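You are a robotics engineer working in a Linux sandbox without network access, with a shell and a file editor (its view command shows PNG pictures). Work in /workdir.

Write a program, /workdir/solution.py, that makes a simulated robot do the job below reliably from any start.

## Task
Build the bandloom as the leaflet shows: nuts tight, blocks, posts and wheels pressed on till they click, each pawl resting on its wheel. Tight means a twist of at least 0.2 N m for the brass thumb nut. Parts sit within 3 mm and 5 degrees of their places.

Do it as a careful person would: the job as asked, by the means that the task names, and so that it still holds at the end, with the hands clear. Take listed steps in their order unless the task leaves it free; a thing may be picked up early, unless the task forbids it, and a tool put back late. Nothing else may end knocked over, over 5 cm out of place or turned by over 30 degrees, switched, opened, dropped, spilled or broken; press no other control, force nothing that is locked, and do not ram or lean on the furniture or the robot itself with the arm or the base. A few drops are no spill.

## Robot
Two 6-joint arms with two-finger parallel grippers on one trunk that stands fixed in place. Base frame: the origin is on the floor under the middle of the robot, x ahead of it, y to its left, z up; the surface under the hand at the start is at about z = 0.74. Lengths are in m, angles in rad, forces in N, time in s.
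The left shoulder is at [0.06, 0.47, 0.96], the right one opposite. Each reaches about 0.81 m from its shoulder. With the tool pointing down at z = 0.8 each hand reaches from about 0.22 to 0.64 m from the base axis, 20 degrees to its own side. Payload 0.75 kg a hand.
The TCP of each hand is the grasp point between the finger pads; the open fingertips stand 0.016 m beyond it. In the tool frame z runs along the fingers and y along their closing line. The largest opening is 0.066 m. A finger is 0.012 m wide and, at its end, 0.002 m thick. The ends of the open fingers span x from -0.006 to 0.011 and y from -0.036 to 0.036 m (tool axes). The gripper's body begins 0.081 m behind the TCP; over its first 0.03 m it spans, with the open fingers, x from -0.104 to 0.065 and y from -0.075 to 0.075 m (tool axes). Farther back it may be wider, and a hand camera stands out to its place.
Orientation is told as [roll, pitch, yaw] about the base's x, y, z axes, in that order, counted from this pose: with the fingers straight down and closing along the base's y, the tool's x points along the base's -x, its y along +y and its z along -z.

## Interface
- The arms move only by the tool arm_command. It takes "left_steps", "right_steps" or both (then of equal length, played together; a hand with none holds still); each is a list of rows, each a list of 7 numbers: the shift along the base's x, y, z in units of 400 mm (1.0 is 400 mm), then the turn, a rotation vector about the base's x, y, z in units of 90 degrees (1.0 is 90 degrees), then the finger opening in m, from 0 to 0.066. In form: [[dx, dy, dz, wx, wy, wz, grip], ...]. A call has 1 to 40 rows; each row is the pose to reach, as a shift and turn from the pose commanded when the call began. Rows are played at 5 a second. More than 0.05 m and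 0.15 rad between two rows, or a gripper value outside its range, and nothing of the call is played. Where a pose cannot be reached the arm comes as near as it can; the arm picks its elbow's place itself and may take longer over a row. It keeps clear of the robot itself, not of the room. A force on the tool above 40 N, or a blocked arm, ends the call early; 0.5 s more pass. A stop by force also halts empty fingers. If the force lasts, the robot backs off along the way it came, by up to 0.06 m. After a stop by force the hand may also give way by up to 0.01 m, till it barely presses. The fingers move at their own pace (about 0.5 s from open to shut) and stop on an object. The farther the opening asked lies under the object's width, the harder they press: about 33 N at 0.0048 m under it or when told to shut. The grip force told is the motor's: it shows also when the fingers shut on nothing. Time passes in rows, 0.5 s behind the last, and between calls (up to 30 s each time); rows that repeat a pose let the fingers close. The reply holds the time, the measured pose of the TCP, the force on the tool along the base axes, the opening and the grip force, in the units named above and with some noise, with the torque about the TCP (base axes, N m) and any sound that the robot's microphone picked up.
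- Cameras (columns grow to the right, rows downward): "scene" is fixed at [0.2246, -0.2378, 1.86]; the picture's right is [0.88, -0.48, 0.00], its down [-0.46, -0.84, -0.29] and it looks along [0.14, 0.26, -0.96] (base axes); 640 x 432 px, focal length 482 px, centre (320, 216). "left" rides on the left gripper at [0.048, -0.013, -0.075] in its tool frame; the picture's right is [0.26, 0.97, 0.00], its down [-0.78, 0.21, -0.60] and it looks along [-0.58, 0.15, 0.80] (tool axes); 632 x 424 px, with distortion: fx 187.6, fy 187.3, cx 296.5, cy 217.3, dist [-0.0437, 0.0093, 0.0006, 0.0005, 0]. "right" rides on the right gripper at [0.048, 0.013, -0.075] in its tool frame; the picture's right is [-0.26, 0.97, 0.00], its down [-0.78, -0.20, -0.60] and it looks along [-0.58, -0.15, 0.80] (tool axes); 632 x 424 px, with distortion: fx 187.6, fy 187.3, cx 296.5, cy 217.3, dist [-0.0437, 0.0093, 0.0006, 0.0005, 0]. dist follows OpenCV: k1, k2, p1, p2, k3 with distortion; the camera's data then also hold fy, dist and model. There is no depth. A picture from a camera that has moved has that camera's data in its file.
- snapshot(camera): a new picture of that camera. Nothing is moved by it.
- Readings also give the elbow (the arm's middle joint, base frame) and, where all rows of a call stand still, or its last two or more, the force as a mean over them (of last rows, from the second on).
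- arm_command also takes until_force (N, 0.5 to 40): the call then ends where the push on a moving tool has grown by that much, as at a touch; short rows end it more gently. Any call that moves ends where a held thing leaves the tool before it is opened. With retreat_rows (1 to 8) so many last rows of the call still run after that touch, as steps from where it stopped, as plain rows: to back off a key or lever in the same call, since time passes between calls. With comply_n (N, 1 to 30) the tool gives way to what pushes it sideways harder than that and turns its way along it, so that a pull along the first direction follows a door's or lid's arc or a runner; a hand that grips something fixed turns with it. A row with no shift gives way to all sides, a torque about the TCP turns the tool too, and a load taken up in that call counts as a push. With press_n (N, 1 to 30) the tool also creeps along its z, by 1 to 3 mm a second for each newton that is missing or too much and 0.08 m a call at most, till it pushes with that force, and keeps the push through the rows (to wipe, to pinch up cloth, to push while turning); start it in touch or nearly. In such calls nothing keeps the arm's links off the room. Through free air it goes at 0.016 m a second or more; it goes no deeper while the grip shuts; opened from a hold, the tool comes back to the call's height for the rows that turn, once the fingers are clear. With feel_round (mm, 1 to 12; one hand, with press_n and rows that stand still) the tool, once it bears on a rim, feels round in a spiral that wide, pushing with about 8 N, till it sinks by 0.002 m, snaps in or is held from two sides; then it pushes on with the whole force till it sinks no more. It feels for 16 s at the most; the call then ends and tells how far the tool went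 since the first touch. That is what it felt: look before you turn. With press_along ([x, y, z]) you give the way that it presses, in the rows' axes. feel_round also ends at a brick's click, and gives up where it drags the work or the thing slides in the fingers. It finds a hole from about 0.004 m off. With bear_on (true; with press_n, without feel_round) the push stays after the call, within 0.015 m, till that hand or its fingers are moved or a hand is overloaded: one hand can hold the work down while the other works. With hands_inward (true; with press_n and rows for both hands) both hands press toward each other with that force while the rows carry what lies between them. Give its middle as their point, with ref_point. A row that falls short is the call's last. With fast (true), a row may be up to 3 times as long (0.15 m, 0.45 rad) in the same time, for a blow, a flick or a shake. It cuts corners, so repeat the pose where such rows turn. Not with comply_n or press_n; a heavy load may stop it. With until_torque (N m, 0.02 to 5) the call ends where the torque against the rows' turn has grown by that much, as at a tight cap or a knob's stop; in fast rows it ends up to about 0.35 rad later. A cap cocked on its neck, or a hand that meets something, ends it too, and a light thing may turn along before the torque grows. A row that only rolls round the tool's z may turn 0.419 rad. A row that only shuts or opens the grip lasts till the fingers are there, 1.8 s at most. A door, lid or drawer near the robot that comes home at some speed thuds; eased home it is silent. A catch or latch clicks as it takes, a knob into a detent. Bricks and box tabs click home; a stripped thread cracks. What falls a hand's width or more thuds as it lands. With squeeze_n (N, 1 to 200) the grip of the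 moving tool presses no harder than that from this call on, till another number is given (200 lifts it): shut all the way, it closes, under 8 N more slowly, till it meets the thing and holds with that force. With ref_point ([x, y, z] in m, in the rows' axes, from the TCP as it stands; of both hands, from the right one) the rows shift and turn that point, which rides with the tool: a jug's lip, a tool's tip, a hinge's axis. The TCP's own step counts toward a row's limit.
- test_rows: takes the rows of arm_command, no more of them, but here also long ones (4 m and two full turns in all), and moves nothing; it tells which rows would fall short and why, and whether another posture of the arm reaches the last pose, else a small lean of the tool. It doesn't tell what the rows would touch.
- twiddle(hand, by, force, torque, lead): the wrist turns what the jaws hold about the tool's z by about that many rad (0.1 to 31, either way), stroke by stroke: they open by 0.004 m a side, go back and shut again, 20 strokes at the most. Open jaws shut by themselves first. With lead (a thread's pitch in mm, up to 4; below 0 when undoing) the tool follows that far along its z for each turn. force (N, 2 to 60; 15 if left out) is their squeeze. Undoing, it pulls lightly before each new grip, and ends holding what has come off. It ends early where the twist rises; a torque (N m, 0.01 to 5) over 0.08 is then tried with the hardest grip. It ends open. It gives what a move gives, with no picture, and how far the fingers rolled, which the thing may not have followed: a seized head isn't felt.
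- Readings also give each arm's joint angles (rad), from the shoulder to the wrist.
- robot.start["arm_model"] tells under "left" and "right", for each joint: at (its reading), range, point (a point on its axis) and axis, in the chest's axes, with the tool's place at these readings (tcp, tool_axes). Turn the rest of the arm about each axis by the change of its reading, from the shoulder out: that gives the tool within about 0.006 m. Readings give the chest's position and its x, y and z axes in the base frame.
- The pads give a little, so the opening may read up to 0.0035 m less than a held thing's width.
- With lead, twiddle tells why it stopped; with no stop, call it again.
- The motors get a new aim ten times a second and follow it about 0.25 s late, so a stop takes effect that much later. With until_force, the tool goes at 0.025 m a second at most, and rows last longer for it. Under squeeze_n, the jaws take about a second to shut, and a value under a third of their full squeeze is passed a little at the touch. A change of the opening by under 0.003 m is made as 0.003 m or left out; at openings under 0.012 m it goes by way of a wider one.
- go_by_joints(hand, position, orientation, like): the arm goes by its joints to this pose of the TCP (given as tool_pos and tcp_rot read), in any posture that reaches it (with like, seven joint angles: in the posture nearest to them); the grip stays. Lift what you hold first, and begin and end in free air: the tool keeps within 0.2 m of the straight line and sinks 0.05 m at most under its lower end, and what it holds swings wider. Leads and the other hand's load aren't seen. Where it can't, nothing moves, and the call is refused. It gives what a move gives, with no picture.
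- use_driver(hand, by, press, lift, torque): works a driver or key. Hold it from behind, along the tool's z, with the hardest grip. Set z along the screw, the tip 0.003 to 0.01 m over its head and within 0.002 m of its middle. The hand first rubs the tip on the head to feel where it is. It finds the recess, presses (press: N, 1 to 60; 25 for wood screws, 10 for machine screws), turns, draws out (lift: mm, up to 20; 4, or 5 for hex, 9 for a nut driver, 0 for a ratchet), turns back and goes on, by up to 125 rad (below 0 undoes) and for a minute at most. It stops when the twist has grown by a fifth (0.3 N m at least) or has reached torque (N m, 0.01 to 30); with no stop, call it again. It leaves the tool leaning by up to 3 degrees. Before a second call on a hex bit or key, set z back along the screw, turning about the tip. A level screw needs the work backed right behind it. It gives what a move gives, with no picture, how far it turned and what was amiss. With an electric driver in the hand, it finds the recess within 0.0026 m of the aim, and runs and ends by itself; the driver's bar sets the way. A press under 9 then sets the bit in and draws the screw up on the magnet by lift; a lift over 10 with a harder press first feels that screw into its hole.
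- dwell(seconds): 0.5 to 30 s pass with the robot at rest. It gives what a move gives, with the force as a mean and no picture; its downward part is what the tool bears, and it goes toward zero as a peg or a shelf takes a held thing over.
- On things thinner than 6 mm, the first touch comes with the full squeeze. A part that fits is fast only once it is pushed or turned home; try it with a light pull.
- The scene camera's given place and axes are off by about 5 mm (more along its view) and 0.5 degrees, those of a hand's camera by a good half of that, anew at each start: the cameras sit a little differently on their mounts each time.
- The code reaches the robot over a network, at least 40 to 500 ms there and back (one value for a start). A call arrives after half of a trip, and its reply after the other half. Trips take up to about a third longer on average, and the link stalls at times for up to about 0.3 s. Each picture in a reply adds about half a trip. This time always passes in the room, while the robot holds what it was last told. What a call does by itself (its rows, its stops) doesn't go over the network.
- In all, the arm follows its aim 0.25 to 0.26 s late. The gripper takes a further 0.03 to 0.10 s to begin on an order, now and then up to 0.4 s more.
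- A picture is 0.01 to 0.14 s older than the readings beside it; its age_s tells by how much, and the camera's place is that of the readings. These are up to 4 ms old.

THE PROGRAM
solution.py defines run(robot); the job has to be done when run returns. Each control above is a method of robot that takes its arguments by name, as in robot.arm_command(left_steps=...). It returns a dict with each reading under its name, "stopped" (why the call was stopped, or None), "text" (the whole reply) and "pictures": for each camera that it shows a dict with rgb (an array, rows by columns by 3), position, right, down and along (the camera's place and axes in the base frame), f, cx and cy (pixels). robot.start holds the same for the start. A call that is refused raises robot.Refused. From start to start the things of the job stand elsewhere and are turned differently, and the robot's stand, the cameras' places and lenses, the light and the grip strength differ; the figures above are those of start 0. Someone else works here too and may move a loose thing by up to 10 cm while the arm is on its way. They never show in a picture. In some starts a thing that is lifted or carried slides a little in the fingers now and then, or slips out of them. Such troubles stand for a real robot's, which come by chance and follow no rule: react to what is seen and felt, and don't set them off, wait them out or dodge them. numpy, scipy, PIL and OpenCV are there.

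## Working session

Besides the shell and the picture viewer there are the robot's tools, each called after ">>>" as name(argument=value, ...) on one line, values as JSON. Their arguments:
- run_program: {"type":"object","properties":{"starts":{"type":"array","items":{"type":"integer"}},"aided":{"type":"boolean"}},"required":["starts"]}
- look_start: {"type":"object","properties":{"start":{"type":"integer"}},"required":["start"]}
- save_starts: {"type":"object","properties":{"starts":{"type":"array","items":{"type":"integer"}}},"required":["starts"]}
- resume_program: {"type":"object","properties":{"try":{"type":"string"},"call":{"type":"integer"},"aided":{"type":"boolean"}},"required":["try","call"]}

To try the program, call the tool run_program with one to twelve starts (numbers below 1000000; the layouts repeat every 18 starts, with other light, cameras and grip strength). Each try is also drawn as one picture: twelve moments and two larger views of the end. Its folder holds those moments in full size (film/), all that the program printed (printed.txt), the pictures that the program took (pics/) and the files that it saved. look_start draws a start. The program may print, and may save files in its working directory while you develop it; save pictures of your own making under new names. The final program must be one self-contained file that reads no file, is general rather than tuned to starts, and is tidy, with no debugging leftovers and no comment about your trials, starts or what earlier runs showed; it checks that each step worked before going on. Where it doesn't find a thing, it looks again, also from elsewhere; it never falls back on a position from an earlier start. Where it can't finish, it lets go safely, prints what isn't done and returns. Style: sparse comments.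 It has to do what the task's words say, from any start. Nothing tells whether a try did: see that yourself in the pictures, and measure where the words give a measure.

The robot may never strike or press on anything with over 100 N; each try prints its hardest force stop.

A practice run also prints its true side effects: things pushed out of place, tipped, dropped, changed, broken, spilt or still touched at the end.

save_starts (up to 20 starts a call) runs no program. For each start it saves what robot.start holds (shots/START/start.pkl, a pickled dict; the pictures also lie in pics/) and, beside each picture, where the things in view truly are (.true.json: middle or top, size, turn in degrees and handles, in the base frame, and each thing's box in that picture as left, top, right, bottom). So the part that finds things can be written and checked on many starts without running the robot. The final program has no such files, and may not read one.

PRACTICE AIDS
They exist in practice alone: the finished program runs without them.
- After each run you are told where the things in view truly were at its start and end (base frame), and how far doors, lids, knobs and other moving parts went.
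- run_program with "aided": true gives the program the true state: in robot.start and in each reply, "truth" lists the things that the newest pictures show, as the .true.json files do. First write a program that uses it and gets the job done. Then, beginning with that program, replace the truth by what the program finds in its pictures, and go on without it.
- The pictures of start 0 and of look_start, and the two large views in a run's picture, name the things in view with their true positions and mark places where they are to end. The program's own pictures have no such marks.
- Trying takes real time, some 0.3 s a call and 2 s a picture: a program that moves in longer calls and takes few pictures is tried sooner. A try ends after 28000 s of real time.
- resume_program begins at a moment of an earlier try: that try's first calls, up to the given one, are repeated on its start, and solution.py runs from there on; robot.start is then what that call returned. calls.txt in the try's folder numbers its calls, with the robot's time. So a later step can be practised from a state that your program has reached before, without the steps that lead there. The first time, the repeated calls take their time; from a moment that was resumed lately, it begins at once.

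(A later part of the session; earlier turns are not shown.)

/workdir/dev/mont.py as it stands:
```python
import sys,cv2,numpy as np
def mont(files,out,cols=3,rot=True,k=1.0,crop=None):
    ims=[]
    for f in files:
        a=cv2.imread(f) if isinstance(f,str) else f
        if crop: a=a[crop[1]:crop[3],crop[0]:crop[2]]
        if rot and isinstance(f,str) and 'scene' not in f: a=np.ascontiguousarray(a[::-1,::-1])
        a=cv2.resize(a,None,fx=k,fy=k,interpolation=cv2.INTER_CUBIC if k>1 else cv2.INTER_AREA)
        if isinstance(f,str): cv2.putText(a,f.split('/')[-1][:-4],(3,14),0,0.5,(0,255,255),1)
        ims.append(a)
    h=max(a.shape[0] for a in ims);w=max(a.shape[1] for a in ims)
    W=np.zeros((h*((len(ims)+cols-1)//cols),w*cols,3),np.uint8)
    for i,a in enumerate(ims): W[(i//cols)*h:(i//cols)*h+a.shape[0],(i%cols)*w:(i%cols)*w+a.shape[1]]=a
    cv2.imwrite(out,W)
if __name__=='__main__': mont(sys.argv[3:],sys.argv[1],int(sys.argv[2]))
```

>>> run_program(starts=[125,129,109,112,114,116,117])

```text
start 125: the program ran to its end; ended at 3012 s after 1353 calls; force stops 0; side effects: none; picture: runs/060_start125/film.png
truly, at the start (base frame, m): band loom base middle [0.486, 0.225, 0.779], turned -173.0 degrees; eared loom side middle [0.485, 0.654, 0.792], turned 17.0 degrees; plain loom side middle [0.49, 0.475, 0.786], turned -180.0 degrees; notched brace middle [0.555, -0.118, 0.76], turned 0.0 degrees; round warp beam middle [0.554, -0.001, 0.771], turned -90.0 degrees; notched brace middle [0.555, -0.164, 0.76], turned 0.0 degrees; round warp beam middle [0.554, -0.063, 0.771], turned -90.0 degrees; orange pawl middle [0.353, -0.162, 0.755], turned 180.0 degrees; orange pawl middle [0.353, -0.212, 0.755], turned -180.0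 degrees; white rigid heddle middle [0.55, 0.397, 0.794], turned -90.0 degrees; yellow weft bobbin middle [0.478, -0.216, 0.776], turned -90.0 degrees; brass thumb nut middle [0.303, 0.435, 0.748], turned 138.0 degrees; brass thumb nut middle [0.4, 0.415, 0.756], turned 95.0 degrees; black ratchet wheel middle [0.352, -0.012, 0.763], turned -90.0 degrees; black ratchet wheel middle [0.305, -0.093, 0.761], turned 153.0 degrees; bearing block middle [0.393, 0.045, 0.756], turned -132.0 degrees
truly, at the end (base frame, m): band loom base middle [0.472, 0.196, 0.779], turned 180.0 degrees; eared loom side middle [0.472, 0.282, 0.809], turned 180.0 degrees; plain loom side middle [0.471, 0.16, 0.802], turned 0.0 degrees; notched brace middle [0.527, 0.216, 0.806], turned 90.0 degrees; round warp beam middle [0.587, 0.223, 0.816], turned 180.0 degrees; notched brace middle [0.417, 0.217, 0.806], turned -90.0 degrees; round warp beam middle [0.358, 0.224, 0.816], turned 180.0 degrees; orange pawl middle [0.354, -0.163, 0.755], turned 180.0 degrees; orange pawl middle [0.571, 0.314, 0.844], turned -1.0 degrees; white rigid heddle middle [0.55, 0.396, 0.794], turned -90.0 degrees; yellow weft bobbin middle [0.478, -0.217, 0.776], turned -90.0 degrees; brass thumb nut middle [0.472, 0.257, 0.782], turned 3.0 degrees; brass thumb nut middle [0.472, 0.177, 0.782], turned 41.0 degrees; black ratchet wheel middle [0.358, 0.323, 0.816], turned 0.0 degrees; black ratchet wheel middle [0.587, 0.322, 0.816], turned 0.0 degrees; bearing block middle [0.358, 0.299, 0.839], turned -1.0 degrees
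Setback: it is not clear how the block lies
Setback: it is not clear how the block lies
Setback: no hand gets to the place
Setback: no hand gets to the place
Setback: no hand gets to the place
Setback: no hand gets to the place
Setback: no hand gets to the place
Setback: no hand gets to the place
Setback: no hand gets to the place
Setback: no hand gets to the place
Setback: no hand gets to the place
Setback: no hand gets to the place
Setback: no hand gets to the place
Setback: no hand gets to the place
Setback: no hand gets to the place
Setback: no hand gets to the place
Setback: no hand gets to the place
Setback: no hand gets to the place
Setback: no hand gets to the place
Setback: no hand gets to the place
Setback: no hand gets to the place
Setback: no hand gets to the place
Gave up: no hand gets to the place
Not done: block, wheel, pawl, post, post, bobbin, heddle

start 129: the program ran to its end; ended at 3050 s after 1379 calls; force stops 0; side effects: none; picture: runs/060_start129/film.png
truly, at the start (base frame, m): band loom base middle [0.526, 0.2, 0.779], turned -90.0 degrees; eared loom side middle [0.535, 0.632, 0.793], turned 29.0 degrees; plain loom side middle [0.49, 0.475, 0.786], turned 180.0 degrees; notched brace middle [0.555, -0.118, 0.76], turned 0.0 degrees; round warp beam middle [0.554, -0.001, 0.771], turned -90.0 degrees; notched brace middle [0.554, -0.151, 0.76], turned -175.0 degrees; round warp beam middle [0.554, -0.063, 0.771], turned -90.0 degrees; orange pawl middle [0.353, -0.162, 0.755], turned -180.0 degrees; orange pawl middle [0.406, -0.255, 0.752], turned -101.0 degrees; white rigid heddle middle [0.55, 0.397, 0.794], turned -90.0 degrees; yellow weft bobbin middle [0.478, -0.216, 0.776], turned -90.0 degrees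; brass thumb nut middle [0.306, 0.387, 0.75], turned -145.0 degrees; brass thumb nut middle [0.325, 0.313, 0.756], turned 100.0 degrees; black ratchet wheel middle [0.322, -0.09, 0.763], turned 69.0 degrees; black ratchet wheel middle [0.307, 0.147, 0.761], turned -121.0 degrees; bearing block middle [0.369, 0.089, 0.756], turned 0.0 degrees
truly, at the end (base frame, m): band loom base middle [0.483, 0.22, 0.779], turned -95.0 degrees; eared loom side middle [0.397, 0.227, 0.809], turned -95.0 degrees; plain loom side middle [0.52, 0.217, 0.802], turned 85.0 degrees; notched brace middle [0.467, 0.276, 0.806], turned -5.0 degrees; round warp beam middle [0.465, 0.336, 0.816], turned -95.0 degrees; notched brace middle [0.459, 0.167, 0.806], turned -5.0 degrees; round warp beam middle [0.447, 0.107, 0.816], turned -95.0 degrees; orange pawl middle [0.375, 0.327, 0.844], turned 86.0 degrees; orange pawl middle [0.36, 0.131, 0.844], turned -95.0 degrees; white rigid heddle middle [0.463, 0.222, 0.84], turned 85.0 degrees; yellow weft bobbin middle [0.572, 0.143, 0.792], turned -174.0 degrees; brass thumb nut middle [0.423, 0.225, 0.782], turned -151.0 degrees; brass thumb nut middle [0.503, 0.219, 0.782], turned 0.0 degrees; black ratchet wheel middle [0.366, 0.344, 0.816], turned -95.0 degrees; black ratchet wheel middle [0.348, 0.115, 0.816], turned -95.0 degrees; bearing block middle [0.535, 0.1, 0.839], turned 86.0 degrees
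Setback: no way for the left arm
Setback: the post is not where it was
The bandloom is built.

start 109: the program ran to its end; ended at 2894 s after 1400 calls; force stops 0; side effects: none; picture: runs/060_start109/film.png
truly, at the start (base frame, m): band loom base middle [0.525, 0.2, 0.779], turned -90.0 degrees; eared loom side middle [0.479, 0.647, 0.793], turned -151.0 degrees; plain loom side middle [0.49, 0.475, 0.786], turned 180.0 degrees; notched brace middle [0.555, -0.118, 0.76], turned 0.0 degrees; round warp beam middle [0.554, -0.001, 0.771], turned -90.0 degrees; notched brace middle [0.555, -0.164, 0.76], turned 0.0 degrees; round warp beam middle [0.554, -0.063, 0.771], turned -90.0 degrees; orange pawl middle [0.353, -0.162, 0.755], turned -180.0 degrees; orange pawl middle [0.378, 0.028, 0.755], turned -95.0 degrees; white rigid heddle middle [0.55, 0.397, 0.794], turned -90.0 degrees; yellow weft bobbin middle [0.322, -0.256, 0.767], turned -6.0 degrees; brass thumb nut middle [0.384, 0.411, 0.756], turned -78.0 degrees; brass thumb nut middle [0.34, 0.251, 0.756], turned 172.0 degrees; black ratchet wheel middle [0.32, 0.062, 0.763], turned -21.0 degrees; black ratchet wheel middle [0.308, -0.097, 0.761], turned 60.0 degrees; bearing block middle [0.322, 0.169, 0.756], turned -90.0 degrees
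truly, at the end (base frame, m): band loom base middle [0.493, 0.212, 0.779], turned -93.0 degrees; eared loom side middle [0.406, 0.216, 0.809], turned -93.0 degrees; plain loom side middle [0.53, 0.21, 0.802], turned 87.0 degrees; notched brace middle [0.475, 0.267, 0.806], turned -3.0 degrees; round warp beam middle [0.472, 0.327, 0.816], turned -93.0 degrees; notched brace middle [0.469, 0.158, 0.806], turned 177.0 degrees; round warp beam middle [0.46, 0.098, 0.816], turned -93.0 degrees; orange pawl middle [0.372, 0.118, 0.844], turned -93.0 degrees; orange pawl middle [0.38, 0.316, 0.844], turned 87.0 degrees; white rigid heddle middle [0.473, 0.213, 0.84], turned -93.0 degrees; yellow weft bobbin middle [0.585, 0.137, 0.792], turned -101.0 degrees; brass thumb nut middle [0.512, 0.211, 0.782], turned -88.0 degrees; brass thumb nut middle [0.433, 0.215, 0.782], turned -169.0 degrees; black ratchet wheel middle [0.361, 0.103, 0.816], turned 87.0 degrees; black ratchet wheel middle [0.373, 0.332, 0.816], turned -93.0 degrees; bearing block middle [0.385, 0.102, 0.839], turned -94.0 degrees
The bandloom is built.

start 112: the program ran to its end; ended at 3339 s after 1571 calls; force stops 0; side effects: none; picture: runs/060_start112/film.png
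truly, at the start (base frame, m): band loom base middle [0.525, 0.15, 0.779], turned -90.0 degrees; eared loom side middle [0.535, 0.577, 0.793], turned -14.0 degrees; plain loom side middle [0.49, 0.425, 0.786], turned 180.0 degrees; notched brace middle [0.555, -0.168, 0.76], turned 0.0 degrees; round warp beam middle [0.554, -0.051, 0.771], turned -90.0 degrees; notched brace middle [0.555, -0.214, 0.76], turned 0.0 degrees; round warp beam middle [0.554, -0.113, 0.771], turned -90.0 degrees; orange pawl middle [0.353, -0.212, 0.755], turned 180.0 degrees; orange pawl middle [0.302, -0.058, 0.746], turned 84.0 degrees; white rigid heddle middle [0.55, 0.347, 0.794], turned -90.0 degrees; yellow weft bobbin middle [0.462, -0.258, 0.776], turned -54.0 degrees; brass thumb nut middle [0.329, 0.152, 0.756], turned -16.0 degrees; brass thumb nut middle [0.383, 0.243, 0.756], turned 174.0 degrees; black ratchet wheel middle [0.352, -0.062, 0.763], turned -90.0 degrees; black ratchet wheel middle [0.352, -0.264, 0.763], turned -158.0 degrees; bearing block middle [0.409, -0.306, 0.751], turned 127.0 degrees
truly, at the end (base frame, m): band loom base middle [0.439, 0.153, 0.779], turned -89.0 degrees; eared loom side middle [0.353, 0.151, 0.809], turned -89.0 degrees; plain loom side middle [0.475, 0.153, 0.802], turned 91.0 degrees; notched brace middle [0.418, 0.207, 0.806], turned 1.0 degrees; round warp beam middle [0.413, 0.037, 0.816], turned -89.0 degrees; notched brace middle [0.419, 0.097, 0.806], turned 1.0 degrees; round warp beam middle [0.41, 0.267, 0.816], turned 91.0 degrees; orange pawl middle [0.321, 0.249, 0.844], turned 91.0 degrees; orange pawl middle [0.324, 0.052, 0.844], turned -89.0 degrees; white rigid heddle middle [0.418, 0.152, 0.84], turned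 -89.0 degrees; yellow weft bobbin middle [0.535, 0.084, 0.792], turned -155.0 degrees; brass thumb nut middle [0.378, 0.152, 0.782], turned -73.0 degrees; brass thumb nut middle [0.458, 0.153, 0.782], turned 74.0 degrees; black ratchet wheel middle [0.314, 0.036, 0.816], turned -89.0 degrees; black ratchet wheel middle [0.311, 0.265, 0.816], turned 91.0 degrees; bearing block middle [0.338, 0.036, 0.839], turned 91.0 degrees
Setback: the nut is not where it was
Setback: the right arm stopped: something is in its way
Setback: the right arm stopped: something is in its way
Setback: no way to move the pawl
Setback: the fingers missed the pawl
Setback: no way for the left arm
The bandloom is built.

start 114: the program ran to its end; ended at 3316 s after 1514 calls; force stops 0; side effects: none; picture: runs/060_start114/film.png
truly, at the start (base frame, m): band loom base middle [0.526, 0.198, 0.779], turned -90.0 degrees; eared loom side middle [0.428, 0.659, 0.791], turned -18.0 degrees; plain loom side middle [0.488, 0.473, 0.786], turned -180.0 degrees; notched brace middle [0.557, -0.12, 0.76], turned 0.0 degrees; round warp beam middle [0.556, -0.003, 0.771], turned -90.0 degrees; notched brace middle [0.558, -0.166, 0.76], turned 0.0 degrees; round warp beam middle [0.556, -0.065, 0.771], turned -90.0 degrees; orange pawl middle [0.356, -0.165, 0.755], turned -180.0 degrees; orange pawl middle [0.31, -0.081, 0.753], turned -132.0 degrees; white rigid heddle middle [0.549, 0.395, 0.794], turned -90.0 degrees; yellow weft bobbin middle [0.398, -0.092, 0.776], turned 123.0 degrees; brass thumb nut middle [0.344, 0.394, 0.756], turned -90.0 degrees; brass thumb nut middle [0.401, 0.394, 0.756], turned -90.0 degrees; black ratchet wheel middle [0.342,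 0.263, 0.763], turned -113.0 degrees; black ratchet wheel middle [0.341, 0.069, 0.763], turned -7.0 degrees; bearing block middle [0.35, -0.028, 0.756], turned 26.0 degrees
truly, at the end (base frame, m): band loom base middle [0.467, 0.212, 0.779], turned -90.0 degrees; eared loom side middle [0.38, 0.211, 0.809], turned -90.0 degrees; plain loom side middle [0.503, 0.211, 0.802], turned 90.0 degrees; notched brace middle [0.446, 0.156, 0.806], turned 1.0 degrees; round warp beam middle [0.441, 0.096, 0.816], turned -89.0 degrees; notched brace middle [0.446, 0.266, 0.806], turned 0.0 degrees; round warp beam middle [0.439, 0.326, 0.816], turned -89.0 degrees; orange pawl middle [0.349, 0.309, 0.844], turned 90.0 degrees; orange pawl middle [0.35, 0.112, 0.843], turned -89.0 degrees; white rigid heddle middle [0.447, 0.211, 0.84], turned 90.0 degrees; yellow weft bobbin middle [0.562, 0.143, 0.792], turned -121.0 degrees; brass thumb nut middle [0.406, 0.211, 0.782], turned 176.0 degrees; brass thumb nut middle [0.486, 0.212, 0.782], turned -141.0 degrees; black ratchet wheel middle [0.34, 0.325, 0.816], turned -89.0 degrees; black ratchet wheel middle [0.341, 0.095, 0.816], turned -89.0 degrees; bearing block middle [0.364, 0.326, 0.839], turned -89.0 degrees
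Setback: the wheel is not where it was
Setback: the post is not where it was
The bandloom is built.

start 116: the program ran to its end; ended at 3132 s after 1523 calls; force stops 1, the hardest at 40 N; side effects: none; picture: runs/060_start116/film.png
truly, at the start (base frame, m): band loom base middle [0.526, 0.2, 0.779], turned -90.0 degrees; eared loom side middle [0.434, 0.667, 0.792], turned -48.0 degrees; plain loom side middle [0.49, 0.475, 0.786], turned 180.0 degrees; notched brace middle [0.555, -0.118, 0.76], turned 0.0 degrees; round warp beam middle [0.554, -0.001, 0.771], turned -90.0 degrees; notched brace middle [0.555, -0.164, 0.76], turned 0.0 degrees; round warp beam middle [0.554, -0.063, 0.771], turned -90.0 degrees; orange pawl middle [0.353, -0.162, 0.755], turned -180.0 degrees; orange pawl middle [0.419, -0.234, 0.755], turned 14.0 degrees; white rigid heddle middle [0.55, 0.397, 0.794], turned -90.0 degrees; yellow weft bobbin middle [0.478, -0.216, 0.776], turned -90.0 degrees; brass thumb nut middle [0.333, 0.262, 0.756], turned -147.0 degrees; brass thumb nut middle [0.305, 0.2, 0.749], turned -46.0 degrees; black ratchet wheel middle [0.308, 0.009, 0.761], turned 40.0 degrees; black ratchet wheel middle [0.303, -0.107, 0.76], turned 97.0 degrees; bearing block middle [0.343, -0.202, 0.756], turned 102.0 degrees
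truly, at the end (base frame, m): band loom base middle [0.496, 0.218, 0.779], turned -96.0 degrees; eared loom side middle [0.41, 0.228, 0.809], turned -96.0 degrees; plain loom side middle [0.532, 0.214, 0.802], turned 84.0 degrees; notched brace middle [0.481, 0.275, 0.806], turned -6.0 degrees; round warp beam middle [0.481, 0.336, 0.816], turned -96.0 degrees; notched brace middle [0.47, 0.166, 0.806], turned 174.0 degrees; round warp beam middle [0.457, 0.107, 0.816], turned -96.0 degrees; orange pawl middle [0.369, 0.132, 0.844], turned -96.0 degrees; orange pawl middle [0.39, 0.329, 0.844], turned 84.0 degrees; white rigid heddle middle [0.476, 0.22, 0.84], turned -96.0 degrees; yellow weft bobbin middle [0.583, 0.139, 0.792], turned -66.0 degrees; brass thumb nut middle [0.435, 0.225, 0.782], turned 22.0 degrees; brass thumb nut middle [0.515, 0.216, 0.782], turned -83.0 degrees; black ratchet wheel middle [0.383, 0.347, 0.816], turned -97.0 degrees; black ratchet wheel middle [0.358, 0.118, 0.816], turned 84.0 degrees; bearing block middle [0.545, 0.097, 0.839], turned 85.0 degrees
Setback: the plain side is not where it was
Setback: the nut has turned in the fingers
Setback: it is not clear how the block lies
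Setback: the right arm stopped: stopped in row 2 (right hand): the force on the tool passed its limit at 40 N (the readings are from after the stop); the commanded pose is now the measured one
The bandloom is built.

start 117: the program ran to its end; ended at 3206 s after 1537 calls; force stops 0; side effects: none; picture: runs/060_start117/film.png
truly, at the start (base frame, m): band loom base middle [0.5, 0.103, 0.779], turned 3.0 degrees; eared loom side middle [0.441, 0.602, 0.792], turned -158.0 degrees; plain loom side middle [0.49, 0.425, 0.786], turned 180.0 degrees; notched brace middle [0.555, -0.168, 0.76], turned 0.0 degrees; round warp beam middle [0.554, -0.051, 0.771], turned -90.0 degrees; notched brace middle [0.555, -0.214, 0.76], turned 0.0 degrees; round warp beam middle [0.554, -0.113, 0.771], turned -90.0 degrees; orange pawl middle [0.353, -0.212, 0.755], turned -180.0 degrees; orange pawl middle [0.371, -0.278, 0.755], turned 125.0 degrees; white rigid heddle middle [0.55, 0.347, 0.794], turned -90.0 degrees; yellow weft bobbin middle [0.464, -0.309, 0.767], turned -117.0 degrees; brass thumb nut middle [0.329, 0.276, 0.756], turned 153.0 degrees; brass thumb nut middle [0.443, 0.289, 0.756], turned 79.0 degrees; black ratchet wheel middle [0.352, -0.062, 0.763], turned -90.0 degrees; black ratchet wheel middle [0.327, -0.148, 0.763], turned 20.0 degrees; bearing block middle [0.418, -0.05, 0.766], turned -90.0 degrees
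truly, at the end (base frame, m): band loom base middle [0.47, 0.19, 0.779], turned -5.0 degrees; eared loom side middle [0.463, 0.103, 0.809], turned -4.0 degrees; plain loom side middle [0.473, 0.226, 0.802], turned 175.0 degrees; notched brace middle [0.523, 0.164, 0.806], turned -94.0 degrees; round warp beam middle [0.582, 0.152, 0.816], turned 175.0 degrees; notched brace middle [0.414, 0.173, 0.806], turned -95.0 degrees; round warp beam middle [0.353, 0.17, 0.816], turned -4.0 degrees; orange pawl middle [0.362, 0.082, 0.844], turned 176.0 degrees; orange pawl middle [0.559, 0.066, 0.844], turned -4.0 degrees; white rigid heddle middle [0.469, 0.17, 0.84], turned 175.0 degrees; yellow weft bobbin middle [0.547, 0.279, 0.792], turned 74.0 degrees; brass thumb nut middle [0.471, 0.209, 0.782], turned 173.0 degrees; brass thumb nut middle [0.465, 0.129, 0.782], turned 177.0 degrees; black ratchet wheel middle [0.574, 0.053, 0.816], turned 175.0 degrees; black ratchet wheel middle [0.346, 0.071, 0.816], turned -4.0 degrees; bearing block middle [0.36, 0.26, 0.839], turned -7.0 degrees
Setback: the nut is not where it was
Setback: it is not clear how the block lies
Setback: the heddle is not in its place
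The bandloom is built.
```

```bash
cd /workdir && python dev/ends.py 060 125 129 109 112 114 116 117; cat dev/ends.py; ls runs/060_start125 | head; tail -5 runs/060_start125/calls.txt | cut -c1-300
```

```text
/workdir/runs/060_start125/pics/1396_scene.png ['position', 'right', 'down', 'along', 'f', 'cx', 'cy', 'age_s']
import sys,glob,json,cv2,numpy as np
sys.path.insert(0,'/workdir/dev')
from mont import mont
run=sys.argv[1];ims=[]
for s in sys.argv[2:]:
    d='/workdir/runs/%s_start%s'%(run,s)
    f=sorted(glob.glob(d+'/pics/*_scene.png'),key=lambda f:int(f.split('/')[-1].split('_')[0]))[-1]
    im=cv2.imread(f);hsv=cv2.cvtColor(im,cv2.COLOR_BGR2HSV)
    c=json.load(open(f[:-4]+'.json'))
    if s==sys.argv[2]: print(f,list(c))
    P=np.array([.46,.19,.82])-c['position'];z=P@c['along'];u,v=c['cx']+c['f']*(P@c['right'])/z,c['cy']+c['f']*(P@c['down'])/z
    x,y=int(u)-105,int(v)-100
    im=cv2.resize(im[max(y,0):y+200,max(x,0):x+210],(420,400),interpolation=cv2.INTER_CUBIC);cv2.putText(im,s,(3,16),0,.6,(0,255,255),2);ims.append(im)
mont(ims,'/tmp/a.png',3 if len(ims)<10 else 4)
calls.txt
film
film.png
pics
printed.txt
solution.py
1349 3001.9 s arm_command
1350 3002.0 s snapshot
1351 3007.8 s arm_command
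1352 3007.9 s snapshot
1353 3011.7 s arm_command
```

View /tmp/a.png

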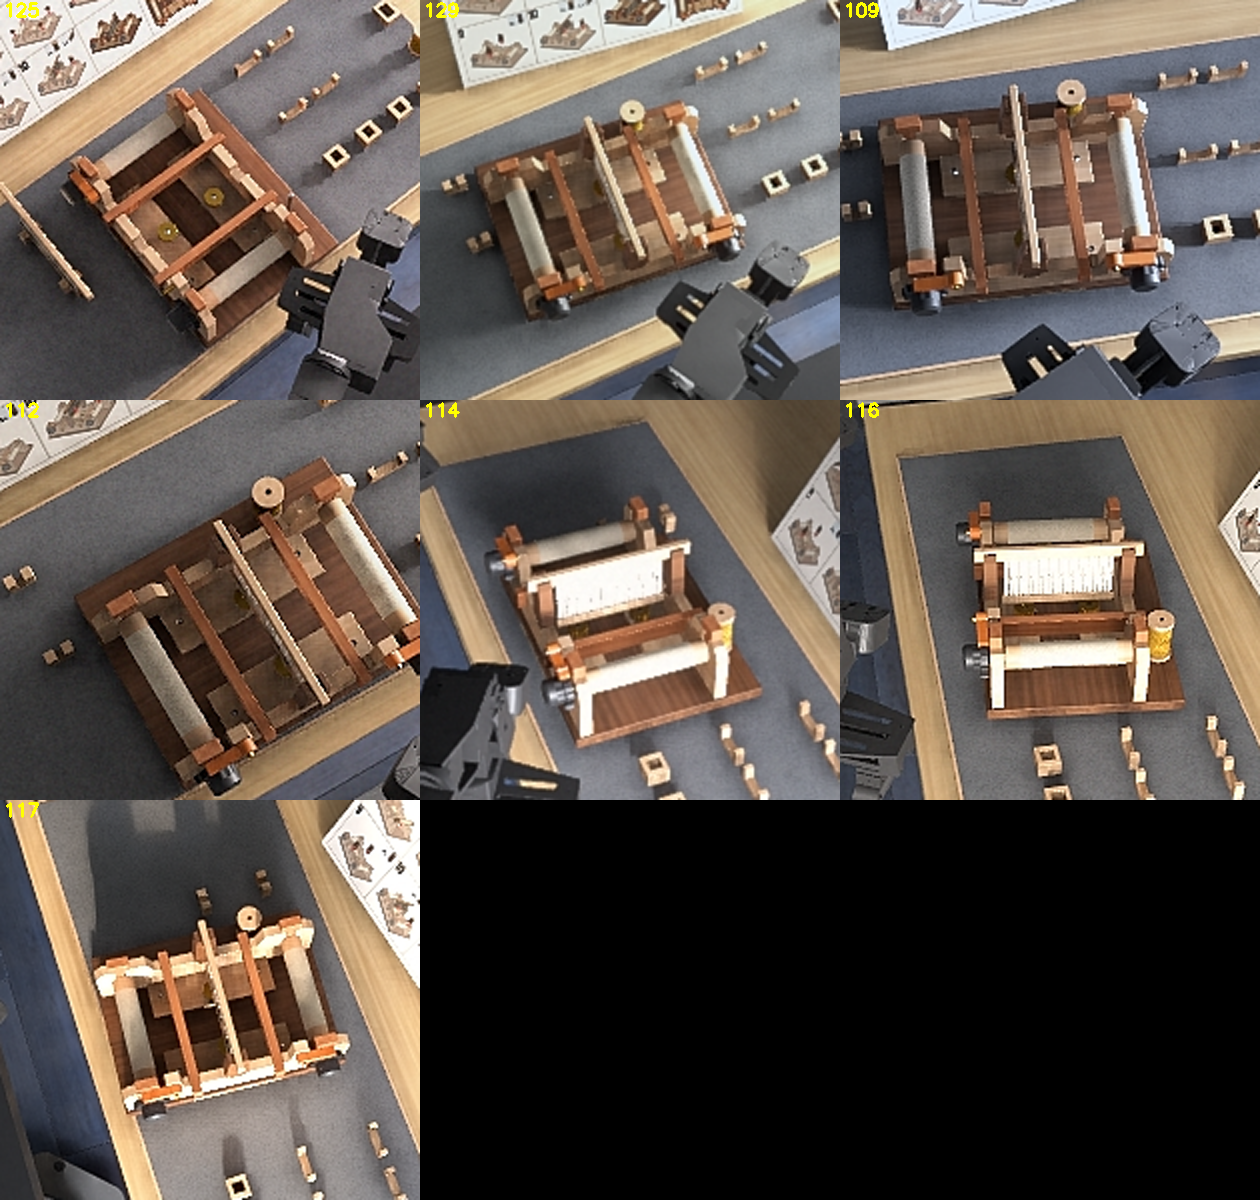

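```bash
cd /workdir && cmp solution.py runs/060_start125/solution.py && echo same_as_tested; grep -n "no hand gets to the place" -B6 solution.py | cut -c1-170 | head -40; grep -n "^def .*\(base\|loom\|draw\|shift\|pull\)" -A1 solution.py | cut -c1-170
```

```text
same_as_tested
2668-
2669-        room = self.room()
2670-        options = [(arm, place @ pose(expm(lean)) @ flip @ pose(p=-TIP), lean)
2671-                   for place, arm, flip, lean in itertools.product(places, self.arms, HALF_TURN, np.array(leans))]
2672-        arm, G, lean = min(options, key=lambda option: cost(*option))
2673-        if cost(arm, G, lean) == np.inf:
2674:            raise Blocked('no hand gets to the place')
53:def shift(x=0.0, y=0.0, z=0.0):
54-    return pose(p=(x, y, z))
--
297:def base_shape():
298-    s = plate_shape()
--
579:def edge_scores(view, shape, poses, shifts, reach, count=40):
580-    """For each pose and each shift of it: the mean edge strength along the shape's edges."""
--
1028:def align_roughly(arm, views, scene, mat, base):
1029-    """Fits the arm's errors so that its pictures, laid out on the table, are like the scene camera's."""
--
1218:def seek(kind, poses, shifts, views, things, tries=4, worth=lambda thing: thing.fit):
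1219-    """The best fitting thing among these poses, all near one place, and shifts of them."""
```

```bash
cd /workdir && grep -n -i '""".*\(base\|loom\)' solution.py | cut -c1-190 | head -30; sed -n 2655,2667p solution.py | cut -c1-170
```

```text
1:"""Builds the bandloom, passing parts from hand to hand until they lie right for their places.
999:    """The mat, the base's plate and the leaflet; the first view is the scene camera's."""
1082:    """The height of the table, the mat, the base or a flange on it at these places."""
1259:    """The pose near T in which the thing lies lowest on the table, the mat and the base."""
1581:    """Where a part belongs in the base's frame, and the way it goes in and how deep.
1593:        """Whether a part at this pose in the base's frame is in its place, or as far in as it gets before it is driven home."""
1918:        """Finds the mat and the base, calibrates the arms by them, and finds the parts."""
1958:        """Seeks the loom within the reach of where it was, and moves it if it fits clearly better elsewhere."""
1980:        """Fits the views, the loom and the free things to one another. Returns how well the loom fits."""
2208:        """The shift that lifts the thing, or draws it out of a place on the loom."""
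2216:        """Whether the thing is a nut that may have taken its thread; a pull on it would lift the loom."""
2403:        """How awkward the places on a base at these poses are for the arms."""
2409:        """For each pose of the base, which of the things are nearer than the margin to its outline or to the wheels' way."""
2417:        """Drags the base by a pin to where the arms reach its places, and clears the ground there first."""
2467:        """Puts the held part to its place, given in the base's frame, searching under a light push where it sticks."""
2658:        """Takes the hand that suits best to just behind one of the fingertips' poses, given in the base's frame, leaning if need be.
2785:        """Draws a hand back from whatever it has run into or lost, and a held part out of the loom."""
        return self.listen(goal)

    def approach(self, places, gap, leans):
        """Takes the hand that suits best to just behind one of the fingertips' poses, given in the base's frame, leaning if need be.

        Returns the arm and the tool's pose at that place.
        """
        def cost(arm, G, lean):
            T = self.base.T @ G
            reach = awkwardness(arm.joints(np.array([T, T @ shift(z=-BACK)]))).max() + norm(lean) ** 2
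            if reach < np.inf:
                reach += tightness(min(room.clearance(hand_solids(T @ shift(z=-back), gap), 0.01) for back in (0.006, 0.02, BACK)))
            return reach
```

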